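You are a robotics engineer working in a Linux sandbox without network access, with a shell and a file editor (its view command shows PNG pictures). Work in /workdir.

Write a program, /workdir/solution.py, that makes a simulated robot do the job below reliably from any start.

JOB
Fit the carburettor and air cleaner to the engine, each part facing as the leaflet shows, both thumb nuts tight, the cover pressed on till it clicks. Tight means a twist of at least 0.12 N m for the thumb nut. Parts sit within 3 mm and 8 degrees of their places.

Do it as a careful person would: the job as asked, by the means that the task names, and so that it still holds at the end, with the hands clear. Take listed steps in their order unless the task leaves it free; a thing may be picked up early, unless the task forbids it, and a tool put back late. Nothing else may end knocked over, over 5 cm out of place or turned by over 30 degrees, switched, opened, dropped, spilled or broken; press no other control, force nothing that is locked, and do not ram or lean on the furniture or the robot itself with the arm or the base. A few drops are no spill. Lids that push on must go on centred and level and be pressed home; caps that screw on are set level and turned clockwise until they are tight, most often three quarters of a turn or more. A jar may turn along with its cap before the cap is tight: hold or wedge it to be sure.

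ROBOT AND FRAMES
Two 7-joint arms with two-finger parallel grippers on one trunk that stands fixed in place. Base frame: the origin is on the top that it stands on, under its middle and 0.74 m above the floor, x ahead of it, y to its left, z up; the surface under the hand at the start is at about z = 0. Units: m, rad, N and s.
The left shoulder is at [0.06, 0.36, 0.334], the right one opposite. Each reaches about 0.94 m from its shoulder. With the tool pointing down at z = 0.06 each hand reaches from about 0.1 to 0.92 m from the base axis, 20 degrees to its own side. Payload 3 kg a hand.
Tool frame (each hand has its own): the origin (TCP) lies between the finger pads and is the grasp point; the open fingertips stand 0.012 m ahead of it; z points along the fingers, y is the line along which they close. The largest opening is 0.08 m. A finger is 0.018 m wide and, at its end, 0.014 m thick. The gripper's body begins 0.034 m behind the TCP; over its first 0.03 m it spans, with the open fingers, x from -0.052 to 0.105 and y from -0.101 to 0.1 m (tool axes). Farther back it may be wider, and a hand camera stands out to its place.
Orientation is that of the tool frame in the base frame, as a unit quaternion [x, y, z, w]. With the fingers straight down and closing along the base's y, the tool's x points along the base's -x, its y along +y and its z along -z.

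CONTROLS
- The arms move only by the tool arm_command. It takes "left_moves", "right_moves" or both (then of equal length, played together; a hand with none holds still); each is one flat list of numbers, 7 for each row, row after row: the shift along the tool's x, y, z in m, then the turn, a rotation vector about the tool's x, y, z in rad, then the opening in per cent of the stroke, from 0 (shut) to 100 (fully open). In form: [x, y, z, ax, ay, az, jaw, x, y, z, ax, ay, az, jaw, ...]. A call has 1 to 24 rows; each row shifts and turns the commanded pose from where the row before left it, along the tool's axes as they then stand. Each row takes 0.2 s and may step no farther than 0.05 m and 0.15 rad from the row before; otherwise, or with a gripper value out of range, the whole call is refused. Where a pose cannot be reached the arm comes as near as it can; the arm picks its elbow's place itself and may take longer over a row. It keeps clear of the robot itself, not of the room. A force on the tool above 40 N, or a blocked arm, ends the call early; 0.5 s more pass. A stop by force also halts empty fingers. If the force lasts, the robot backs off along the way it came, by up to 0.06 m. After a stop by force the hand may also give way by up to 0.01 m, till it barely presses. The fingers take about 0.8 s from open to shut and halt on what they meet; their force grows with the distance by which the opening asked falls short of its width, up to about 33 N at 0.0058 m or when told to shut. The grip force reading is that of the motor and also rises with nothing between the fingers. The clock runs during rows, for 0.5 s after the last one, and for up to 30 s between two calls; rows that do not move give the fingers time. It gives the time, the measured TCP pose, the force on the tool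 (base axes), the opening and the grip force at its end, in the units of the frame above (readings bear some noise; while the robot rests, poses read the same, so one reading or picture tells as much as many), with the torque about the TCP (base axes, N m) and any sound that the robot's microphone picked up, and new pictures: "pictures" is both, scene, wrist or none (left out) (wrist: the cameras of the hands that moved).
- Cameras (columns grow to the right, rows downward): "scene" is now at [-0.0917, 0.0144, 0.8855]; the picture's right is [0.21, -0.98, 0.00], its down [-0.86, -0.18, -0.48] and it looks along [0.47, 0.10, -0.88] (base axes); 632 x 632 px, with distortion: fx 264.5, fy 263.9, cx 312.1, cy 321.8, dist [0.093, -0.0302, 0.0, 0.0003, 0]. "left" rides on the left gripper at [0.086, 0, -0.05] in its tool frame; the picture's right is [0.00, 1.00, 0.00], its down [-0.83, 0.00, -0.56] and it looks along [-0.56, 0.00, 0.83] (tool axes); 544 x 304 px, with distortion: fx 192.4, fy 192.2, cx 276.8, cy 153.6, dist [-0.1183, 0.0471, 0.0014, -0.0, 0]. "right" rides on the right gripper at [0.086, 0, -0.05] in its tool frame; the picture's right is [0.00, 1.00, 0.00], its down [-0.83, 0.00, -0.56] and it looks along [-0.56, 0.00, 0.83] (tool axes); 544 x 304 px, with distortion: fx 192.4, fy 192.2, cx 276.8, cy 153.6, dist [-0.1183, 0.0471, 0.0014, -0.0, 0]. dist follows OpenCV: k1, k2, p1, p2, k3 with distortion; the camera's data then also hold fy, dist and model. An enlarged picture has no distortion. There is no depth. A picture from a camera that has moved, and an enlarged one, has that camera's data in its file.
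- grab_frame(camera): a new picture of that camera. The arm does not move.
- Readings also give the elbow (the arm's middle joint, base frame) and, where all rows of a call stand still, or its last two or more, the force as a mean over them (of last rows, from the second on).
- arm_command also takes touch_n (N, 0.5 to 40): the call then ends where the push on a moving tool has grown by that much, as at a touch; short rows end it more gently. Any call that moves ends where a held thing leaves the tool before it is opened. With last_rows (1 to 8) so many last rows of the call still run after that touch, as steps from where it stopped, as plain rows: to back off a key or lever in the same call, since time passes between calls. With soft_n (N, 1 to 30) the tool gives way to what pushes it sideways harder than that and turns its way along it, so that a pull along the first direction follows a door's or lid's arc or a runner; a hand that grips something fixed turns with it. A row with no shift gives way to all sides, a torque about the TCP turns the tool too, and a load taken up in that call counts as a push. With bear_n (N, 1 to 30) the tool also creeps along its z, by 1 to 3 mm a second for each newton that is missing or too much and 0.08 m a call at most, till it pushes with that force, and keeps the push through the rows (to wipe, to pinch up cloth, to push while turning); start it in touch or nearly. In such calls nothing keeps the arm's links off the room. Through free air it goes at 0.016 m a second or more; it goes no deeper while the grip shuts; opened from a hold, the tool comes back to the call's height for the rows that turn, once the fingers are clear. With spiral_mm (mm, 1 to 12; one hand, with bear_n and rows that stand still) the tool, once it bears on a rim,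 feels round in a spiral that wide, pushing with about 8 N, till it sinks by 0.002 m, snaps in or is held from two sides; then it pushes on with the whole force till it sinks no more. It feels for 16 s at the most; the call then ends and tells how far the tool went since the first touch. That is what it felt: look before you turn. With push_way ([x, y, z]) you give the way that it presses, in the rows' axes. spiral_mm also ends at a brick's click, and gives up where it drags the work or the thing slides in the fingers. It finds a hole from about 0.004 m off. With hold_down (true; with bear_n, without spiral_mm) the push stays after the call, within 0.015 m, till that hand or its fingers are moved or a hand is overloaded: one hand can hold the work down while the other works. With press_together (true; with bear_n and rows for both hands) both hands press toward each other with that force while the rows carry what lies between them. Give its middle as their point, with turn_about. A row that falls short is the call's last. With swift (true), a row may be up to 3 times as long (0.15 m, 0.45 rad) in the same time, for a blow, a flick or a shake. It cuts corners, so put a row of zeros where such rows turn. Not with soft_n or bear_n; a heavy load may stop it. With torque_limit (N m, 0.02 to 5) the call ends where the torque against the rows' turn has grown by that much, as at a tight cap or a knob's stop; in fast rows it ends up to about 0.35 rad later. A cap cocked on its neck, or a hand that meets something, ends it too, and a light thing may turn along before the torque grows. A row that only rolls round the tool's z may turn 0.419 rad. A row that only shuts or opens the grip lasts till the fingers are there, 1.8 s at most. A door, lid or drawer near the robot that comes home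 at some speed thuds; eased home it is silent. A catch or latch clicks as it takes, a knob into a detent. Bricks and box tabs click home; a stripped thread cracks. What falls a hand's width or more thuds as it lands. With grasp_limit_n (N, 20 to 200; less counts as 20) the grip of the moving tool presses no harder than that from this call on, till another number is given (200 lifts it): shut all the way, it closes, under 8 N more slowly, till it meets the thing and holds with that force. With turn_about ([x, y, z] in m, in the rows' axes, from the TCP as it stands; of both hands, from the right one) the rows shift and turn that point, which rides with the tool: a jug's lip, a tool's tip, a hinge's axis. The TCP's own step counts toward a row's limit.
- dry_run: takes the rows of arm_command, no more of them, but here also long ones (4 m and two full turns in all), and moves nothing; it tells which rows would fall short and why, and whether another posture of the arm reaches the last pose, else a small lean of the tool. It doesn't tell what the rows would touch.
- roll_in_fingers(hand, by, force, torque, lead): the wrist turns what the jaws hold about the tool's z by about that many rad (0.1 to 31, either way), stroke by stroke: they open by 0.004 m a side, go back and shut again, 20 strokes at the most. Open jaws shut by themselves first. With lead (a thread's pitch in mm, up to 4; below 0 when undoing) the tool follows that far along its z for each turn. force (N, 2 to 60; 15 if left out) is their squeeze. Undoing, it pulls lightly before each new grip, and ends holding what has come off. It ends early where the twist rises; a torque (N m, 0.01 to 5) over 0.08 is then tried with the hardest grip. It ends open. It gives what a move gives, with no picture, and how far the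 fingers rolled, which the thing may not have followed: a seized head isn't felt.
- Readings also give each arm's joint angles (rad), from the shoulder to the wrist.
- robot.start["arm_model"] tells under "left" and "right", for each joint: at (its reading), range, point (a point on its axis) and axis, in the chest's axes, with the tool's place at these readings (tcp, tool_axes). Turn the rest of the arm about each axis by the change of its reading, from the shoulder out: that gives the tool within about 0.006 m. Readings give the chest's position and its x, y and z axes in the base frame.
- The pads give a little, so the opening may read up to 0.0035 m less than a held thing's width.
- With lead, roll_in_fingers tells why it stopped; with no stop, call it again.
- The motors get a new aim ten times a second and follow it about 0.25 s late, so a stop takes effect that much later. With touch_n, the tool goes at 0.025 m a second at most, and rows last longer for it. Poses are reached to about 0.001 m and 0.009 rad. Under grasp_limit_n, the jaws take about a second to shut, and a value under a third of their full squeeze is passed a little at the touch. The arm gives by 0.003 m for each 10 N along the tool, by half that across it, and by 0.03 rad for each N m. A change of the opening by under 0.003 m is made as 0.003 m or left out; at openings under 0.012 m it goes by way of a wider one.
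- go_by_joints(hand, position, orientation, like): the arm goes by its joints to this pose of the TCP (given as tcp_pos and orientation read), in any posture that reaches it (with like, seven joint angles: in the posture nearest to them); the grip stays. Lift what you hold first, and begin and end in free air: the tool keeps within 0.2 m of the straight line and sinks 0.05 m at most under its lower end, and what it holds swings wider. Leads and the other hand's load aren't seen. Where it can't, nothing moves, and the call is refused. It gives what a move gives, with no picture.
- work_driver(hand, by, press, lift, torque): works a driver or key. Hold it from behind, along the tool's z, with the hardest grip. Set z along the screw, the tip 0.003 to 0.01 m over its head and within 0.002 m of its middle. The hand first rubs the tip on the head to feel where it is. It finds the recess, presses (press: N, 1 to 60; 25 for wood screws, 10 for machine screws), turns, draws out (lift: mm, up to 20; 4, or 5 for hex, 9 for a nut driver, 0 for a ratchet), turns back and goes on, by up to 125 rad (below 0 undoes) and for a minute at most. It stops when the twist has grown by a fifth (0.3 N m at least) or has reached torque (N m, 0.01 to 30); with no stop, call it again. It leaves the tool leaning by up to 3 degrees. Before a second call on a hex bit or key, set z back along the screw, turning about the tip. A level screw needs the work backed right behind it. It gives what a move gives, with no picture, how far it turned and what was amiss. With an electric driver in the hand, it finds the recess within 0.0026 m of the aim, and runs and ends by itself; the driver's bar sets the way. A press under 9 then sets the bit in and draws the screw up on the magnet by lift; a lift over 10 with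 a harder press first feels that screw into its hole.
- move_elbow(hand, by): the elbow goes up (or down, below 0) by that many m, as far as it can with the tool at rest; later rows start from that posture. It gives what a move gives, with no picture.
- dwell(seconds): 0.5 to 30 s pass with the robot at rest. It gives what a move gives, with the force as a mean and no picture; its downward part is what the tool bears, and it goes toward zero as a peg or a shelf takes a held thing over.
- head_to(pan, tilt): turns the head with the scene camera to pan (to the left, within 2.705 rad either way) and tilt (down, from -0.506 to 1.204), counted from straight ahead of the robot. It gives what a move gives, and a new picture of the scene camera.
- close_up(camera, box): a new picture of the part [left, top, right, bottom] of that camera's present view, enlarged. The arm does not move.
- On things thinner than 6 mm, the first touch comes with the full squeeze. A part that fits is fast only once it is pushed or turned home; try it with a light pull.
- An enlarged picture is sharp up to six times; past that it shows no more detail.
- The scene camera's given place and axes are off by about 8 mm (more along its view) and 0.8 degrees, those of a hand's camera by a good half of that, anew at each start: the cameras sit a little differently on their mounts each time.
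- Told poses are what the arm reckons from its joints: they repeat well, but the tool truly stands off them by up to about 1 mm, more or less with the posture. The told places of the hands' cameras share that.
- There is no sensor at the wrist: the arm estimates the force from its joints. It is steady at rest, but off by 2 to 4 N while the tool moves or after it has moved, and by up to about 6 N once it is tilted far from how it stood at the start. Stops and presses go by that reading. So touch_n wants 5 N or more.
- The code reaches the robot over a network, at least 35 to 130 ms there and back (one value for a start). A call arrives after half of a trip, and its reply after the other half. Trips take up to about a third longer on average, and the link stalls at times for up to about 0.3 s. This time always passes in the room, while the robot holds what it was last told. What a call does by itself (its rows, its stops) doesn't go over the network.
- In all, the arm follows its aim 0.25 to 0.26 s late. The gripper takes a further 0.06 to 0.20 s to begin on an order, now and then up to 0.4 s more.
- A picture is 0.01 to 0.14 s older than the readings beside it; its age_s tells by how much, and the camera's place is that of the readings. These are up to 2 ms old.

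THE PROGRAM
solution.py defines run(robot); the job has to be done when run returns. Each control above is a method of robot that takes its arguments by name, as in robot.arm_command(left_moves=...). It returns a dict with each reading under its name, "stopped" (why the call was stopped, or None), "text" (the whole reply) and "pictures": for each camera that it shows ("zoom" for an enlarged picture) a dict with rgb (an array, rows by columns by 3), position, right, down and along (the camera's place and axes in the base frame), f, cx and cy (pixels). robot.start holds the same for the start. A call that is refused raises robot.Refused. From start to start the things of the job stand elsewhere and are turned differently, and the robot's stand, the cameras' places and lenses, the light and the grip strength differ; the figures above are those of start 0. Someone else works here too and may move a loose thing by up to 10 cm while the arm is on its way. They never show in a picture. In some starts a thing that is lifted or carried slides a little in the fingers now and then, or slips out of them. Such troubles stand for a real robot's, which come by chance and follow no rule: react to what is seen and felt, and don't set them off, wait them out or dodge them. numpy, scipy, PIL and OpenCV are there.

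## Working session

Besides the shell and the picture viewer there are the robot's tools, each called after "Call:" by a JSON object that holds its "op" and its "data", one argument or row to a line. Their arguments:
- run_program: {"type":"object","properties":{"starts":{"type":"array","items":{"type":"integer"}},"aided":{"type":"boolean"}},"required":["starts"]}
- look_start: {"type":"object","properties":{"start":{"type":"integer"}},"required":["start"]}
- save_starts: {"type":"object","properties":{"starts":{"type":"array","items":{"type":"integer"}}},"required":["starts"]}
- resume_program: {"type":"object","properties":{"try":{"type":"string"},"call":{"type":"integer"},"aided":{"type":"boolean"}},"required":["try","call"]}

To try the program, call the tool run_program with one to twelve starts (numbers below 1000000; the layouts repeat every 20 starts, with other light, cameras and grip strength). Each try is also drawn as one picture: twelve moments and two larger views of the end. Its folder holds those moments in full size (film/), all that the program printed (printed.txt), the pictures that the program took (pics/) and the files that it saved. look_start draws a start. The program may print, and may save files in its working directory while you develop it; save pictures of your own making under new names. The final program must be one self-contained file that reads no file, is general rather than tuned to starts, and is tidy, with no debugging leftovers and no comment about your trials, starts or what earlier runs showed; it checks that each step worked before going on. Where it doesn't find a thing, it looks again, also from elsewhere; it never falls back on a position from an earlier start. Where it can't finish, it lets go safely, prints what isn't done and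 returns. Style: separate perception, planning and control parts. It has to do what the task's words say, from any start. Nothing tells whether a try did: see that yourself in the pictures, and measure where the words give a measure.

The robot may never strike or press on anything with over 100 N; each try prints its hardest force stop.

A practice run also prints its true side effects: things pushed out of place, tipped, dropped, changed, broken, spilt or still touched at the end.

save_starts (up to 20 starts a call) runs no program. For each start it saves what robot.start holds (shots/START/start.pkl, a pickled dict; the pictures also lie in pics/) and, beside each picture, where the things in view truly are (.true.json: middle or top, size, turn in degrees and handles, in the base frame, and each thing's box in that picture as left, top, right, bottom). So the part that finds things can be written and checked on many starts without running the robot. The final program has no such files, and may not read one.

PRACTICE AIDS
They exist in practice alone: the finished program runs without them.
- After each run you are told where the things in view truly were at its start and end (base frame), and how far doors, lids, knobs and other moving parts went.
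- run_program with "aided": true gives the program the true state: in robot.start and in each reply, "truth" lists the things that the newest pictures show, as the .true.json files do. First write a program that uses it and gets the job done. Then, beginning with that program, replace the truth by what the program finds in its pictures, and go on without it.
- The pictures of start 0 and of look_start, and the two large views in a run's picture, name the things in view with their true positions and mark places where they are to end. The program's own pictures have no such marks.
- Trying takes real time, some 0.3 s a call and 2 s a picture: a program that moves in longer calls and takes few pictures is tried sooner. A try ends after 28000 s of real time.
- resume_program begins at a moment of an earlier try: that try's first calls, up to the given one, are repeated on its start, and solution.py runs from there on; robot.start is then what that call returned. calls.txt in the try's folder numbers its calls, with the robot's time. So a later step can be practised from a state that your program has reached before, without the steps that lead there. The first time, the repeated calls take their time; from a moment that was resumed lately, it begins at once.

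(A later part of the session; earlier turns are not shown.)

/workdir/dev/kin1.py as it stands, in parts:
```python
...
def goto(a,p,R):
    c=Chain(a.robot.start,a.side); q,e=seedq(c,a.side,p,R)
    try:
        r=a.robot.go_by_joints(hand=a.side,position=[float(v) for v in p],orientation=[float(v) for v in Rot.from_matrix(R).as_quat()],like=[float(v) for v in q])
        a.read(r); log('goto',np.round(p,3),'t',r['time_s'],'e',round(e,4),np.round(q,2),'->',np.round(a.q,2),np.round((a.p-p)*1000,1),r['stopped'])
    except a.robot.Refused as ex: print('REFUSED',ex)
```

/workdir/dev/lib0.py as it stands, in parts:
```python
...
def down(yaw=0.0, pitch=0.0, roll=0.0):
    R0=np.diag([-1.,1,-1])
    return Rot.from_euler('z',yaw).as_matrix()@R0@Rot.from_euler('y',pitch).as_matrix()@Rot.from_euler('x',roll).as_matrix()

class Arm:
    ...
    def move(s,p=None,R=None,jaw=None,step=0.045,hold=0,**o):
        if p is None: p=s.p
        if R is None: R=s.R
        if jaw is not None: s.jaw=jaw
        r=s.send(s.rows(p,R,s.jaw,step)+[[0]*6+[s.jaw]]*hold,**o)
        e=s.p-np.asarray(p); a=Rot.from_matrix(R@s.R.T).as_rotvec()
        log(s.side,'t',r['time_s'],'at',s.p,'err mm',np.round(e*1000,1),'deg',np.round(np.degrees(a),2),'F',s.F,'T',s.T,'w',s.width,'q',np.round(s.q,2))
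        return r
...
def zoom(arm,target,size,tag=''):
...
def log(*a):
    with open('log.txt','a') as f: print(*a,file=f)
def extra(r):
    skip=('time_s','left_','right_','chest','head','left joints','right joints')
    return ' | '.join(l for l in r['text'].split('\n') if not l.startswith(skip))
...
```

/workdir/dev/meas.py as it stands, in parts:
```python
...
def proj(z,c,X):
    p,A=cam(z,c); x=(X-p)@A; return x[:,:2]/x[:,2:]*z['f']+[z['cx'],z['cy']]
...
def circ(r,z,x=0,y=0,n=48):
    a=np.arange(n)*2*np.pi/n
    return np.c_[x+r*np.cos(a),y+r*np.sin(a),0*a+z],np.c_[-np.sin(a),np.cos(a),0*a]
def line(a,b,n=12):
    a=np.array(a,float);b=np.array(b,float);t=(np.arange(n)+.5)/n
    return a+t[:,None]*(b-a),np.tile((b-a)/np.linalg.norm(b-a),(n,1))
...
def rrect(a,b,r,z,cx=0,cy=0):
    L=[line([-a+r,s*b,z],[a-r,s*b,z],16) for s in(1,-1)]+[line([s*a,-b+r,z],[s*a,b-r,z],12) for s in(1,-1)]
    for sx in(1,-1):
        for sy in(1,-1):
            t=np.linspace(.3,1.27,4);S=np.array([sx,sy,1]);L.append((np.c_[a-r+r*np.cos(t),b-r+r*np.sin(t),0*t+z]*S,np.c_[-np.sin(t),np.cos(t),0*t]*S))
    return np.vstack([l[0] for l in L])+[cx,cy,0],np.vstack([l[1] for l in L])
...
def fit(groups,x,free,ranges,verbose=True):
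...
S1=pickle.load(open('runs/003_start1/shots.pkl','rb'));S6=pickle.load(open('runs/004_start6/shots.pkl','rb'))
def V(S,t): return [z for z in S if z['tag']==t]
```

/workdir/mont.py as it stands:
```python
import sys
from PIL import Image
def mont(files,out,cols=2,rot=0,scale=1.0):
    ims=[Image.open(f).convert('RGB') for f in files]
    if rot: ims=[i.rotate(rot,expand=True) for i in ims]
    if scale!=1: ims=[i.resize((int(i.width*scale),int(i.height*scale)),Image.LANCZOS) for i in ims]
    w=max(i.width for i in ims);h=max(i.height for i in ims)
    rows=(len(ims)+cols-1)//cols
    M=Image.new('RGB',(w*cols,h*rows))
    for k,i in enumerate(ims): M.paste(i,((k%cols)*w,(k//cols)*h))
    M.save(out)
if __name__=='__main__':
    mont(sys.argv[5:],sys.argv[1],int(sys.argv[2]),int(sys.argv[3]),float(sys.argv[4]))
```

```bash
cd /workdir; R=runs/006_start3; cut -c1-210 $R/log.txt | sed 's/ q \[.*//' | head -50; python3 mont.py pics/a.png 3 0 1 $(ls $R/pics/*zoom.png | head -9)
```

```text
goto [ 0.45 -0.5   0.35] t 1.9 e 0.0 [-0.34 -0.42 -0.    2.46 -0.    1.1  -0.34] -> [-0.33 -0.42 -0.01  2.46 -0.01  1.1  -0.34] [-0.8 -0.9 -0.1] None
===== gasket
goto [0.37  0.225 0.25 ] t 3.6 e 0.0 [ 0.4  -0.55  0.01  2.83  0.01  0.85  0.41] -> [ 0.39 -0.55  0.03  2.83  0.02  0.85  0.4 ] [-0.4 -0.8 -0.3] None
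left t 5.0 at [0.3696 0.2261 0.0874] err mm [-0.4  1.1 -0.1] deg [-0.11 -0.23  0.  ] F [ 0.6  0.9 -0.7] T [0.06 0.05 0.  ] w 0.08
STOP stopped in row 1 (left hand): the force on the tool passed its limit at 337 N (the readings are from after the stop); the commanded pose is now the measured one
left t 5.9 at [0.3713 0.2241 0.0587] err mm [ 1.3 -0.9 11.2] deg [0.34 0.23 0.11] F [0.1 0.3 0.5] T [-0.07  0.06 -0.09] w 0.08
STOP stopped in row 1 (left hand): the force on the tool changed by as much as was asked; the commanded pose now lies on the row's line, as far along as the tool got
left t 6.9 at [0.3717 0.2239 0.0588] err mm [ 1.7 -1.1 31.3] deg [0. 0. 0.] F [-0.8  0.3  1.2] T [-0.22 -0.02 -0.06] w 0.08
STOP stopped in row 1 (left hand): the force on the tool passed its limit at 40 N (the readings are from after the stop); the commanded pose is now the measured one
left t 9.7 at [0.3711 0.2238 0.059 ] err mm [-0.6 -0.1  0.2] deg [-0.11  0.12  0.23] F [ 1.1  0.3 -0.4] T [ 0.05  0.16 -0.11] w 0.0304
grip 0.0 stops so far: 2, the hardest at 337 N | stopped in row 1 (left hand): the force on the tool passed its limit at 40 N (the readings are from after the stop); the commanded pose is now the measured one
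left t 11.0 at [0.3699 0.2254 0.0873] err mm [-0.1  0.4 -0.2] deg [ 0.11 -0.23  0.  ] F [ 0.2  0.8 -2.6] T [0.07 0.11 0.07] w 0.0048
left t 12.3 at [0.3693 0.2246 0.2502] err mm [-0.7 -0.4  0.2] deg [ 0.11  0.11 -0.  ] F [-0.4  0.5 -1.6] T [ 0.13 -0.04  0.12] w 0.0
goto [0.375 0.05  0.25 ] t 14.5 e 0.0 [ 0.79 -0.2  -0.02  2.53 -0.    0.82  0.78] -> [ 0.76 -0.2   0.02  2.53  0.01  0.82  0.77] [0.  0.8 0.5] None
left t 16.2 at [0.3752 0.0495 0.1852] err mm [ 0.2 -0.5 -0.8] deg [0.   0.23 0.11] F [ 0.3  0.8 -1.2] T [ 0.05 -0.05 -0.04] w 0.0
left t 17.3 at [0.3753 0.0495 0.1862] err mm [ 0.3 -0.5  0.2] deg [ 0.    0.23 -0.34] F [ 0.2  0.5 -1.6] T [ 0.03 -0.06 -0.14] w 0.0
STOP stopped in row 10 (left hand): the force on the tool changed by as much as was asked; the commanded pose now lies on the row's line, as far along as the tool got
left t 19.9 at [0.3754 0.0498 0.1543] err mm [ 0.4 -0.2 49.8] deg [ 0.11  0.23 -0.34] F [-0.4  1.9 -0.3] T [ 0.   -0.02 -0.13] w 0.0
stops so far: 2, the hardest at 337 N | stopped in row 10 (left hand): the force on the tool changed by as much as was asked; the commanded pose now lies on the row's line, as far along as the tool got bottom a
left t 20.7 at [0.3754 0.0501 0.1564] err mm [0.  0.3 0.1] deg [ 0.   -0.57  0.46] F [ 0.4  0.5 -1.2] T [ 0.12  0.01 -0.16] w 0.0
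STOP stopped in row 1 (left hand): the force on the tool passed its limit at 40 N (the readings are from after the stop); the commanded pose is now the measured one
left t 21.6 at [0.3756 0.0501 0.16  ] err mm [0.2 0.  3.6] deg [ 0.11  0.23 -0.  ] F [-1.5  3.4  6.4] T [ 0.02  0.14 -0.1 ] w 0.0048
stops so far: 3, the hardest at 337 N | stopped in row 1 (left hand): the force on the tool passed its limit at 40 N (the readings are from after the stop); the commanded pose is now the measured one
left t 23.1 at [0.3743 0.0509 0.206 ] err mm [ -1.3   0.8 -14. ] deg [ 0.57 -0.34 -0.11] F [ -0.5   1.9 -34.4] T [-0.51  0.06 -0.03] w 0.0094
[('short engine', [0.374, 0.054, 0.132], -90.0, 1)]
left t 24.4 at [0.3752 0.0503 0.2355] err mm [ 0.9 -0.6 -0.5] deg [0.35 0.23 0.34] F [  0.8  -0.1 -33.9] T [-0.39 -0.15 -0.05] w 0.0094
goto [0.45 0.5  0.35] t 26.9 e 0.0 [-0.34 -0.42 -0.    2.46 -0.    1.1  -0.34] -> [-0.33 -0.41 -0.02  2.48  0.01  1.08 -0.35] [ -1.4   0.9 -11.9] None
===== insulator
right t 32.0 at [0.2086 0.2398 0.0979] err mm [ 15.  -40.2  13.9] deg [0.08 0.08 4.65] F [-0.2 -1.2  0.3] T [ 0.14 -0.09  0.08] w 0.08
right t 33.4 at [0.2087 0.2398 0.0979] err mm [ 15.1 -40.2  53.9] deg [-0.    0.    0.16] F [-0.4 -1.1  0.3] T [ 0.13 -0.11  0.08] w 0.08
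right t 34.7 at [0.2085 0.2409 0.0965] err mm [ 14.9 -39.1  72.5] deg [0. 0. 0.] F [-0.6 -1.1 -0.2] T [ 0.1  -0.1   0.14] w 0.08
right t 40.4 at [0.2085 0.241  0.097 ] err mm [0.  0.1 0.5] deg [ 0.3  -0.34 -0.16] F [ 0.5 -0.1 -1.6] T [ 0.08 -0.06  0.21] w 0.0
grip 21.4 stops so far: 3, the hardest at 337 N
right t 42.0 at [0.2085 0.2411 0.0967] err mm [ 14.9 -38.9  12.7] deg [0. 0. 0.] F [ 0.8 -0.3 -1.6] T [ 0.1  -0.03  0.21] w 0.0
right t 43.4 at [0.2086 0.241  0.0967] err mm [  15.   -39.  -153.3] deg [0. 0. 0.] F [ 0.8 -0.2 -1.6] T [ 0.09 -0.03  0.22] w 0.0
goto [0.375 0.05  0.25 ] t 45.7 e 0.0 [ 0.92  0.01  0.    2.28 -0.    0.85  0.92] -> [ 0.83  0.01  0.09  2.28 -0.    0.84  0.92] [ 0.4  0.2 -0.1] None
right t 47.8 at [0.3739 0.0494 0.1961] err mm [-1.1 -0.6 -0.4] deg [0.   0.   0.11] F [-0.7 -0.7 -0.2] T [ 0.12 -0.31  0.33] w 0.0
right t 50.0 at [0.3756 0.05   0.1968] err mm [0.6 0.  0.3] deg [ 0.11 -0.11 -0.23] F [-1.1 -0.7 -1.1] T [ 0.12 -0.43  0.14] w 0.0
right t 55.4 at [0.3756 0.0504 0.1171] err mm [0.6 0.4 0.6] deg [ 0.11 -0.11 -0.23] F [-0.1 -0.1  1.9] T [ 0.01 -0.02  0.28] w 0.0
stops so far: 3, the hardest at 337 N bottom at 0.09809999999999999
right t 57.1 at [0.3758 0.0504 0.1188] err mm [ 0.2  0.  -0.3] deg [0. 0. 0.] F [ 0.  -0.4 -0.3] T [-0.03 -0.04  0.14] w 0.0
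right t 60.3 at [0.3759 0.0503 0.1184] err mm [ 0.1 -0.1 -0.4] deg [-0.46 -0.12  0.  ] F [-0.6 -0.1  0.2] T [-0.01 -0.01  0.15] w 0.08
stops so far: 3, the hardest at 337 N
right t 62.0 at [0.3754 0.051  0.1789] err mm [-0.5  0.7  0.5] deg [0. 0. 0.] F [ 0.2 -0.4 -1.2] T [ 0.2  -0.12  0.12] w 0.08
[]
right t 63.6 at [0.3753 0.0501 0.209 ] err mm [-0.1 -0.9  0.1] deg [0. 0. 0.] F [-0.4  0.3 -1.1] T [ 0.02 -0.08  0.  ] w 0.08
goto [ 0.45 -0.5   0.35] t 66.9 e 0.0 [-0.34 -0.42 -0.    2.46 -0.    1.1  -0.34] -> [-0.33 -0.42 -0.01  2.46 -0.    1.11 -0.34] [ 0.1  0.1 -0.2] None
===== baffle
goto [0.33  0.415 0.25 ] t 68.7 e 0.0 [-0.18 -0.58  0.02  2.81 -0.05  1.21 -0.15] -> [-0.18 -0.57  0.    2.83 -0.03  1.17 -0.17] [-1.6 -0.2 -9.7] None
STOP stopped in row 3 (left hand): the force on the tool passed its limit at 102 N (the readings are from after the stop); the commanded pose is now the measured one
```

View /workdir/pics/a.png

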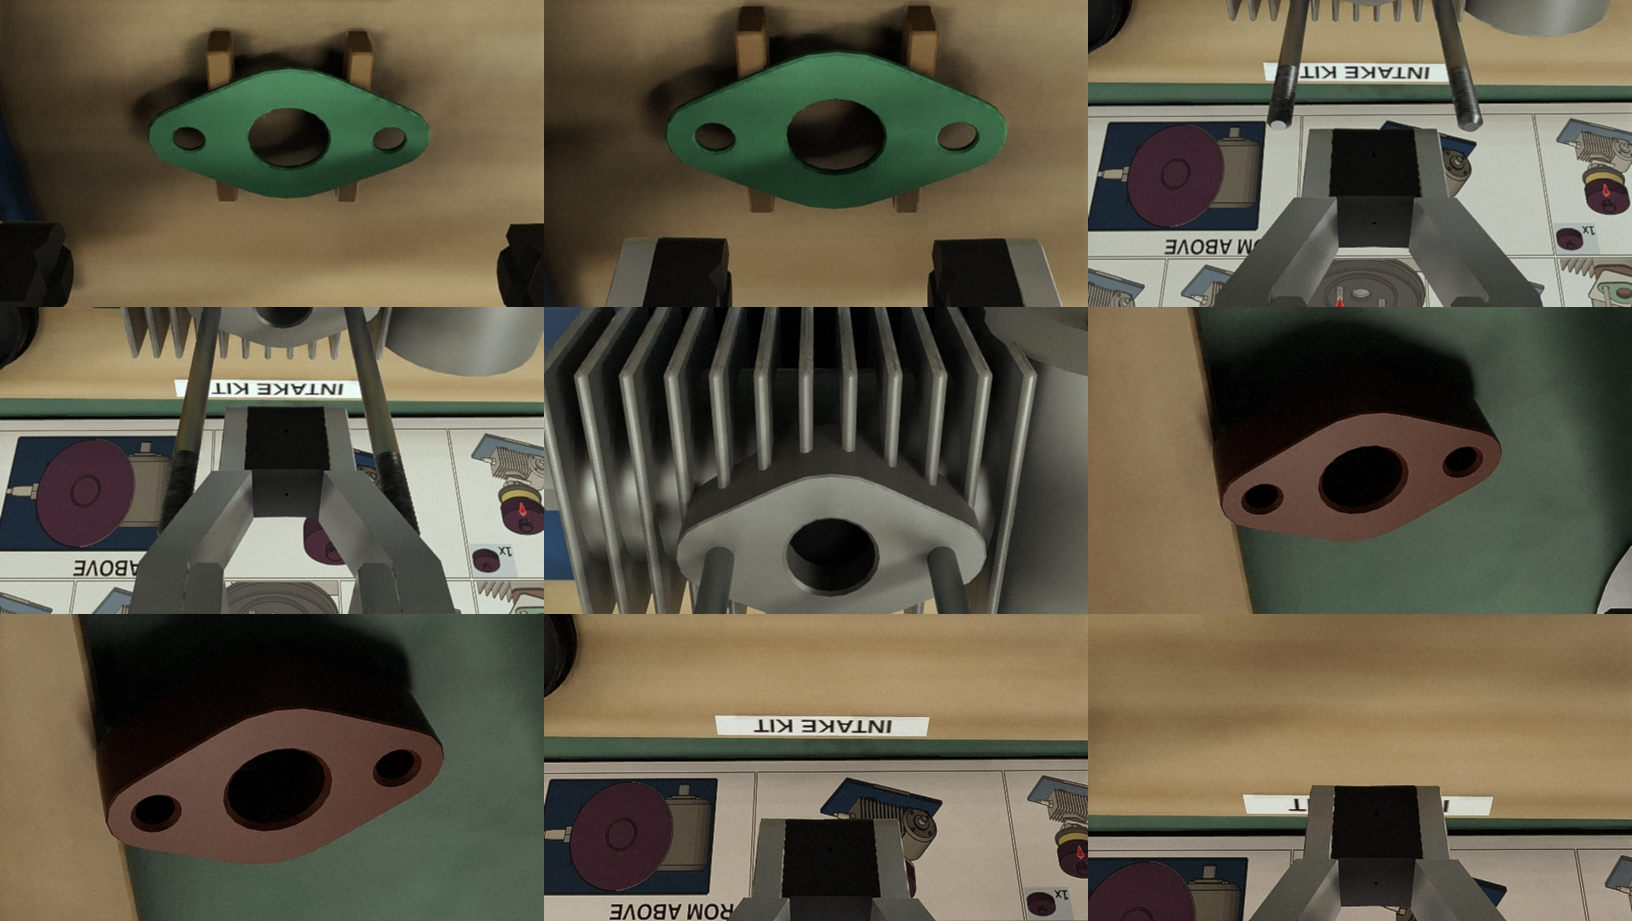

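```bash
cd /workdir
cat > dev/m4.py <<'EOF'
from meas import *
def rect(z,c,o,ex,ey,w,h,s,grid=10):
    xs=np.arange(-w,w,s);ys=np.arange(h,-h,-s);X=np.array(o)+1e-3*(xs[None,:,None]*np.array(ex)+ys[:,None,None]*np.array(ey))
    uv=proj(z,c,X.reshape(-1,3)).reshape(len(ys),len(xs),2).astype('f4')
    im=cv2.remap((255*(z['rgb']/255.)**.6).astype('u1'),uv[...,0],uv[...,1],cv2.INTER_CUBIC);ov=im.copy()
    for g in range(-200,201,grid):
        col=(255,0,0) if g==0 else (0,0,255) if g%(5*grid)==0 else (0,200,255)
        cv2.line(ov,(int(round((g+w)/s)),0),(int(round((g+w)/s)),2000),col,1);cv2.line(ov,(0,int(round((h-g)/s))),(2000,int(round((h-g)/s))),col,1)
    return cv2.addWeighted(im,.65,ov,.35,0)
if __name__=='__main__':
    c1=np.array([-2.75,.79,0,-1.35,2.71,-3.21])*1e-3
    a=rect(V(S1,'gasket')[0],c1,[.36945,.22506,.0159],[0,-1,0],[1,0,0],40,33,.14,5)
    b=rect(V(S1,'engine')[0],c1,[.3745,.05,.052],[0,-1,0],[1,0,0],120,75,.32)
    cr=pickle.load(open('dev/cal6r.pkl','rb'))['c']
    g=V(S6,'grip')
    c=rect(g[0],cr,[.4,.1,.35],[-1,0,0],[0,0,1],130,200,.6)[:400]
    d=rect(g[1],cr,[.4,.1,.35],[-1,0,0],[0,0,1],130,200,.6)[:400]
    e=rect(V(S6,'base')[1],cr,[.43666,-.1445,.024],[0,-1,0],[1,0,0],70,70,.35)
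    M=np.zeros((880,1340,3),'u1')
    for im,(y,x) in zip((a,b,c,d,e),((0,0),(0,580),(475,0),(475,440),(475,890))): M[y:y+im.shape[0],x:x+im.shape[1]]=im
    cv2.imwrite('pics/a.png',M[...,::-1])
EOF
python3 dev/m4.py
```

```text
(no output)
```

View /workdir/pics/a.png

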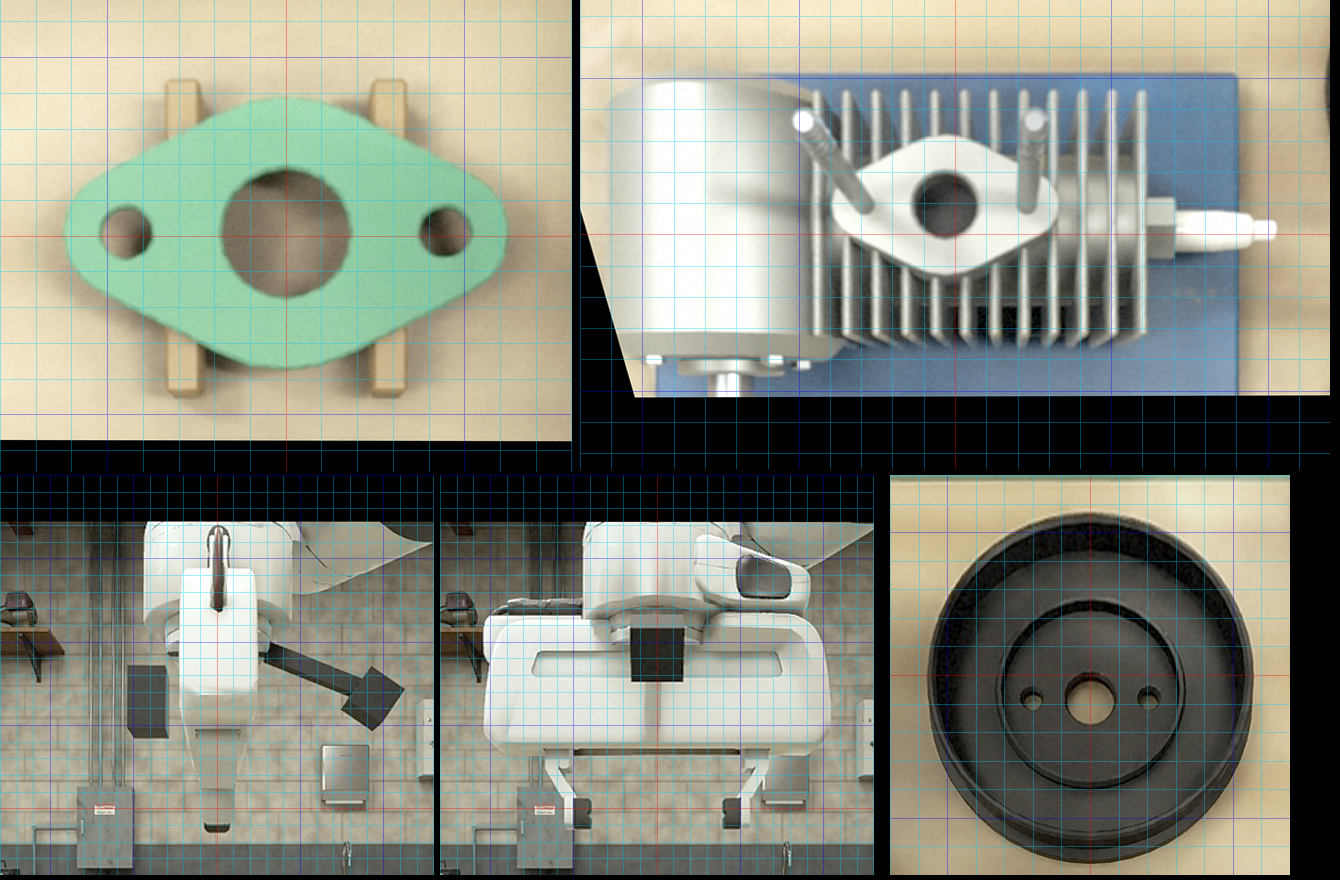

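```bash
cd /workdir
cat > dev/m5.py <<'EOF'
from meas import *
from m4 import rect
c1=np.array([-2.75,.79,0,-1.35,2.71,-3.21])*1e-3; c1[:3]+=np.array([0,.5615,-.8275])*.0031
K=V(S1,'carb');a=np.radians(-156);R=Rot.from_euler('z',a).as_matrix()
m=lambda x:[rrect(*x['k'][:3],0),circ(x['k'][3],0),circ(x['k'][4],0,22,n=24),circ(x['k'][4],0,-22,n=24)]
x=dict(c=c1,p=np.r_[np.array([.455,.32,.044])+R@[.0025,.0095,0],0,0,a],k=[30,15,5,10,4.5])
G=[(K,m,'p','c')]
x=fit(G,x,dict(p=[0,1,2,5]),[12,10,8,6,5,4]);x=fit(G,x,dict(p=[0,1,2,5],k=range(5)),[4,3,3,2]);print(x['p']*1000,x['k'],R.T@(x['p'][:3]-[.455,.32,.044])*1000)
R=Rot.from_euler('z',x['p'][5]).as_matrix();o=x['p'][:3]
ims=[rect(K[0],c1,o,R[:,0],R[:,1],45,40,.2,5),rect(K[3],c1,o-.019*R[:,1]-[0,0,.017],R[:,0],[0,0,1],45,40,.2,5),rect(K[1],c1,o+.033*R[:,0]-[0,0,.017],R[:,1],[0,0,1],45,40,.2,5)]
cv2.imwrite('pics/a.png',np.hstack(ims)[...,::-1])
N=V(S1,'nut');m=lambda x:[circ(x['k'][0],0),circ(x['k'][1],0),circ(x['k'][2],-x['k'][3])]
x=dict(c=c1,p=[.382,.365,.027,0,0,0],k=[7.6,4,3,1]);G=[(N,lambda x:m(x)[:1],'p','c')]
x=fit(G,x,dict(p=[0,1,2]),[12,10,8,6,5,4]);G=[(N,m,'p','c')];x=fit(G,x,dict(p=[0,1,2],k=range(4)),[4,3,3,2]);print(x['p']*1000,x['k'])
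EOF
python3 dev/m5.py
cat > dev/e1.py <<'EOF'
class Abort(Exception): pass
C=np.array([0.375,-0.15,0.098])
def mv(A,*a,expect=False,**o):
    r=A.move(*a,**o)
    if r['stopped'] and not expect: raise Abort(r['stopped'])
    return r
def show(z):
    log('TRUTH',[ (t['name'],t['centre'],t['yaw'],t['tilt']) for t in z['truth'] if 'yaw' in t and abs(t['centre'][1]-C[1])<0.04 and t['centre'][2]>0.08 and t['centre'][0]<0.5])
def stack(A,name,top,yaw,pitch,w,depth,th,seat,pyaw,off2=(0,0),po=(0,0),lim=20,rel=None):
    log('=====',name)
    R=down(yaw,pitch); g=np.array(top)+[off2[0],off2[1],0.012-depth]; J=min(100,(w+0.018)/0.0008)
    goto(A,[g[0],g[1],0.27],R)
    mv(A,g-0.09*R[:,2],R,jaw=J); mv(A,g-0.03*R[:,2],touch_n=8); zoom(A,top,0.06,name+'-pre')
    mv(A,g,R,touch_n=8); r=mv(A,jaw=0,hold=6,grasp_limit_n=lim); log('grip',r[A.side+'_grip_force'],extra(r))
    if abs(A.width-w)>0.005: raise Abort('width')
    dp=A.p-top
    mv(A,g-0.03*R[:,2],touch_n=10); mv(A,[g[0],g[1],0.27])
    R2=down(pyaw,pitch); dp=R2@R.T@dp; off=dp[2]+th; c=C+dp
    goto(A,[c[0],c[1],0.27],R2)
    mv(A,[c[0],c[1],0.1695+off+0.03],R2); mv(A,[c[0],c[1],0.1695+off+0.008],R2,hold=2,touch_n=8)
    zoom(A,[C[0],C[1],0.17],0.06 if w>0.02 else 0.1,name+'-over')
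    r=mv(A,[c[0],c[1],seat+off-0.002],R2,step=0.005,touch_n=7,expect=True); log(extra(r),'bottom at',A.p[2]-off)
    zoom(A,[C[0],C[1],A.p[2]-off],0.06 if w>0.02 else 0.1,name+'-down')
    if A.p[2]-off>0.165: raise Abort('not on')
    r=mv(A,A.p+[0,0,0.001]); r=mv(A,jaw=(w+0.008)/0.0008,hold=6); log(extra(r))
    mv(A,A.p+[0,0,0.06],touch_n=8); z=zoom(A,[C[0],C[1],seat+th],0.07,name+'-done'); show(z)
    mv(A,A.p+[0,0,0.06])
def run(robot):
    L=Arm(robot,'left'); Rr=Arm(robot,'right')
    goto(Rr,[0.45,-0.55,0.35],down())
    try:
        stack(L,'gasket',[0.37,0.025,0.0205],-np.pi/2,0,0.038,0.006,0.0015,0.098,-np.pi/2)
        stack(L,'insulator',[0.262,0.129,0.026],np.radians(147-180-90),0,0.062,0.009,0.016,0.0995,0)
        stack(L,'baffle',[0.2995,0.215,0.0205],0,0.25,0.068,0.006,0.0015,0.1155,0)
        stack(L,'gasket2',[0.29,0.025,0.0205],-np.pi/2,0,0.038,0.006,0.0015,0.117,-np.pi/2)
        a=np.radians(-155); t=np.array([.441,.158,.044])+Rot.from_euler('z',a).apply([.0025,.0085,0])
        stack(L,'carb',t,a+np.pi/2,0,0.06,0.010,0.034,0.1185,0,lim=200)
        goto(L,[0.45,0.45,0.35],down())
        stack(Rr,'base',[0.437,-0.345,0.024],0,0,0.003,0.008,0.014,0.1525,0,off2=(0,-0.0565),lim=200)
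    except Abort as e: print('ABORT',e)
EOF
cat dev/lib0.py dev/kin1.py dev/e1.py > solution.py
```

```text
median res 0.827 inl 0.55
median res 0.224 inl 0.93
[  454.72   313.02    44.3      0.       0.   -2722.85] [28.92 15.87  5.44  9.57  4.22] [3.09 6.26 0.3 ]
median res 0.357 inl 0.83
median res 0.302 inl 0.93
[381.66 364.9   27.3    0.     0.     0.  ] [7.6  4.1  3.29 1.01]
```

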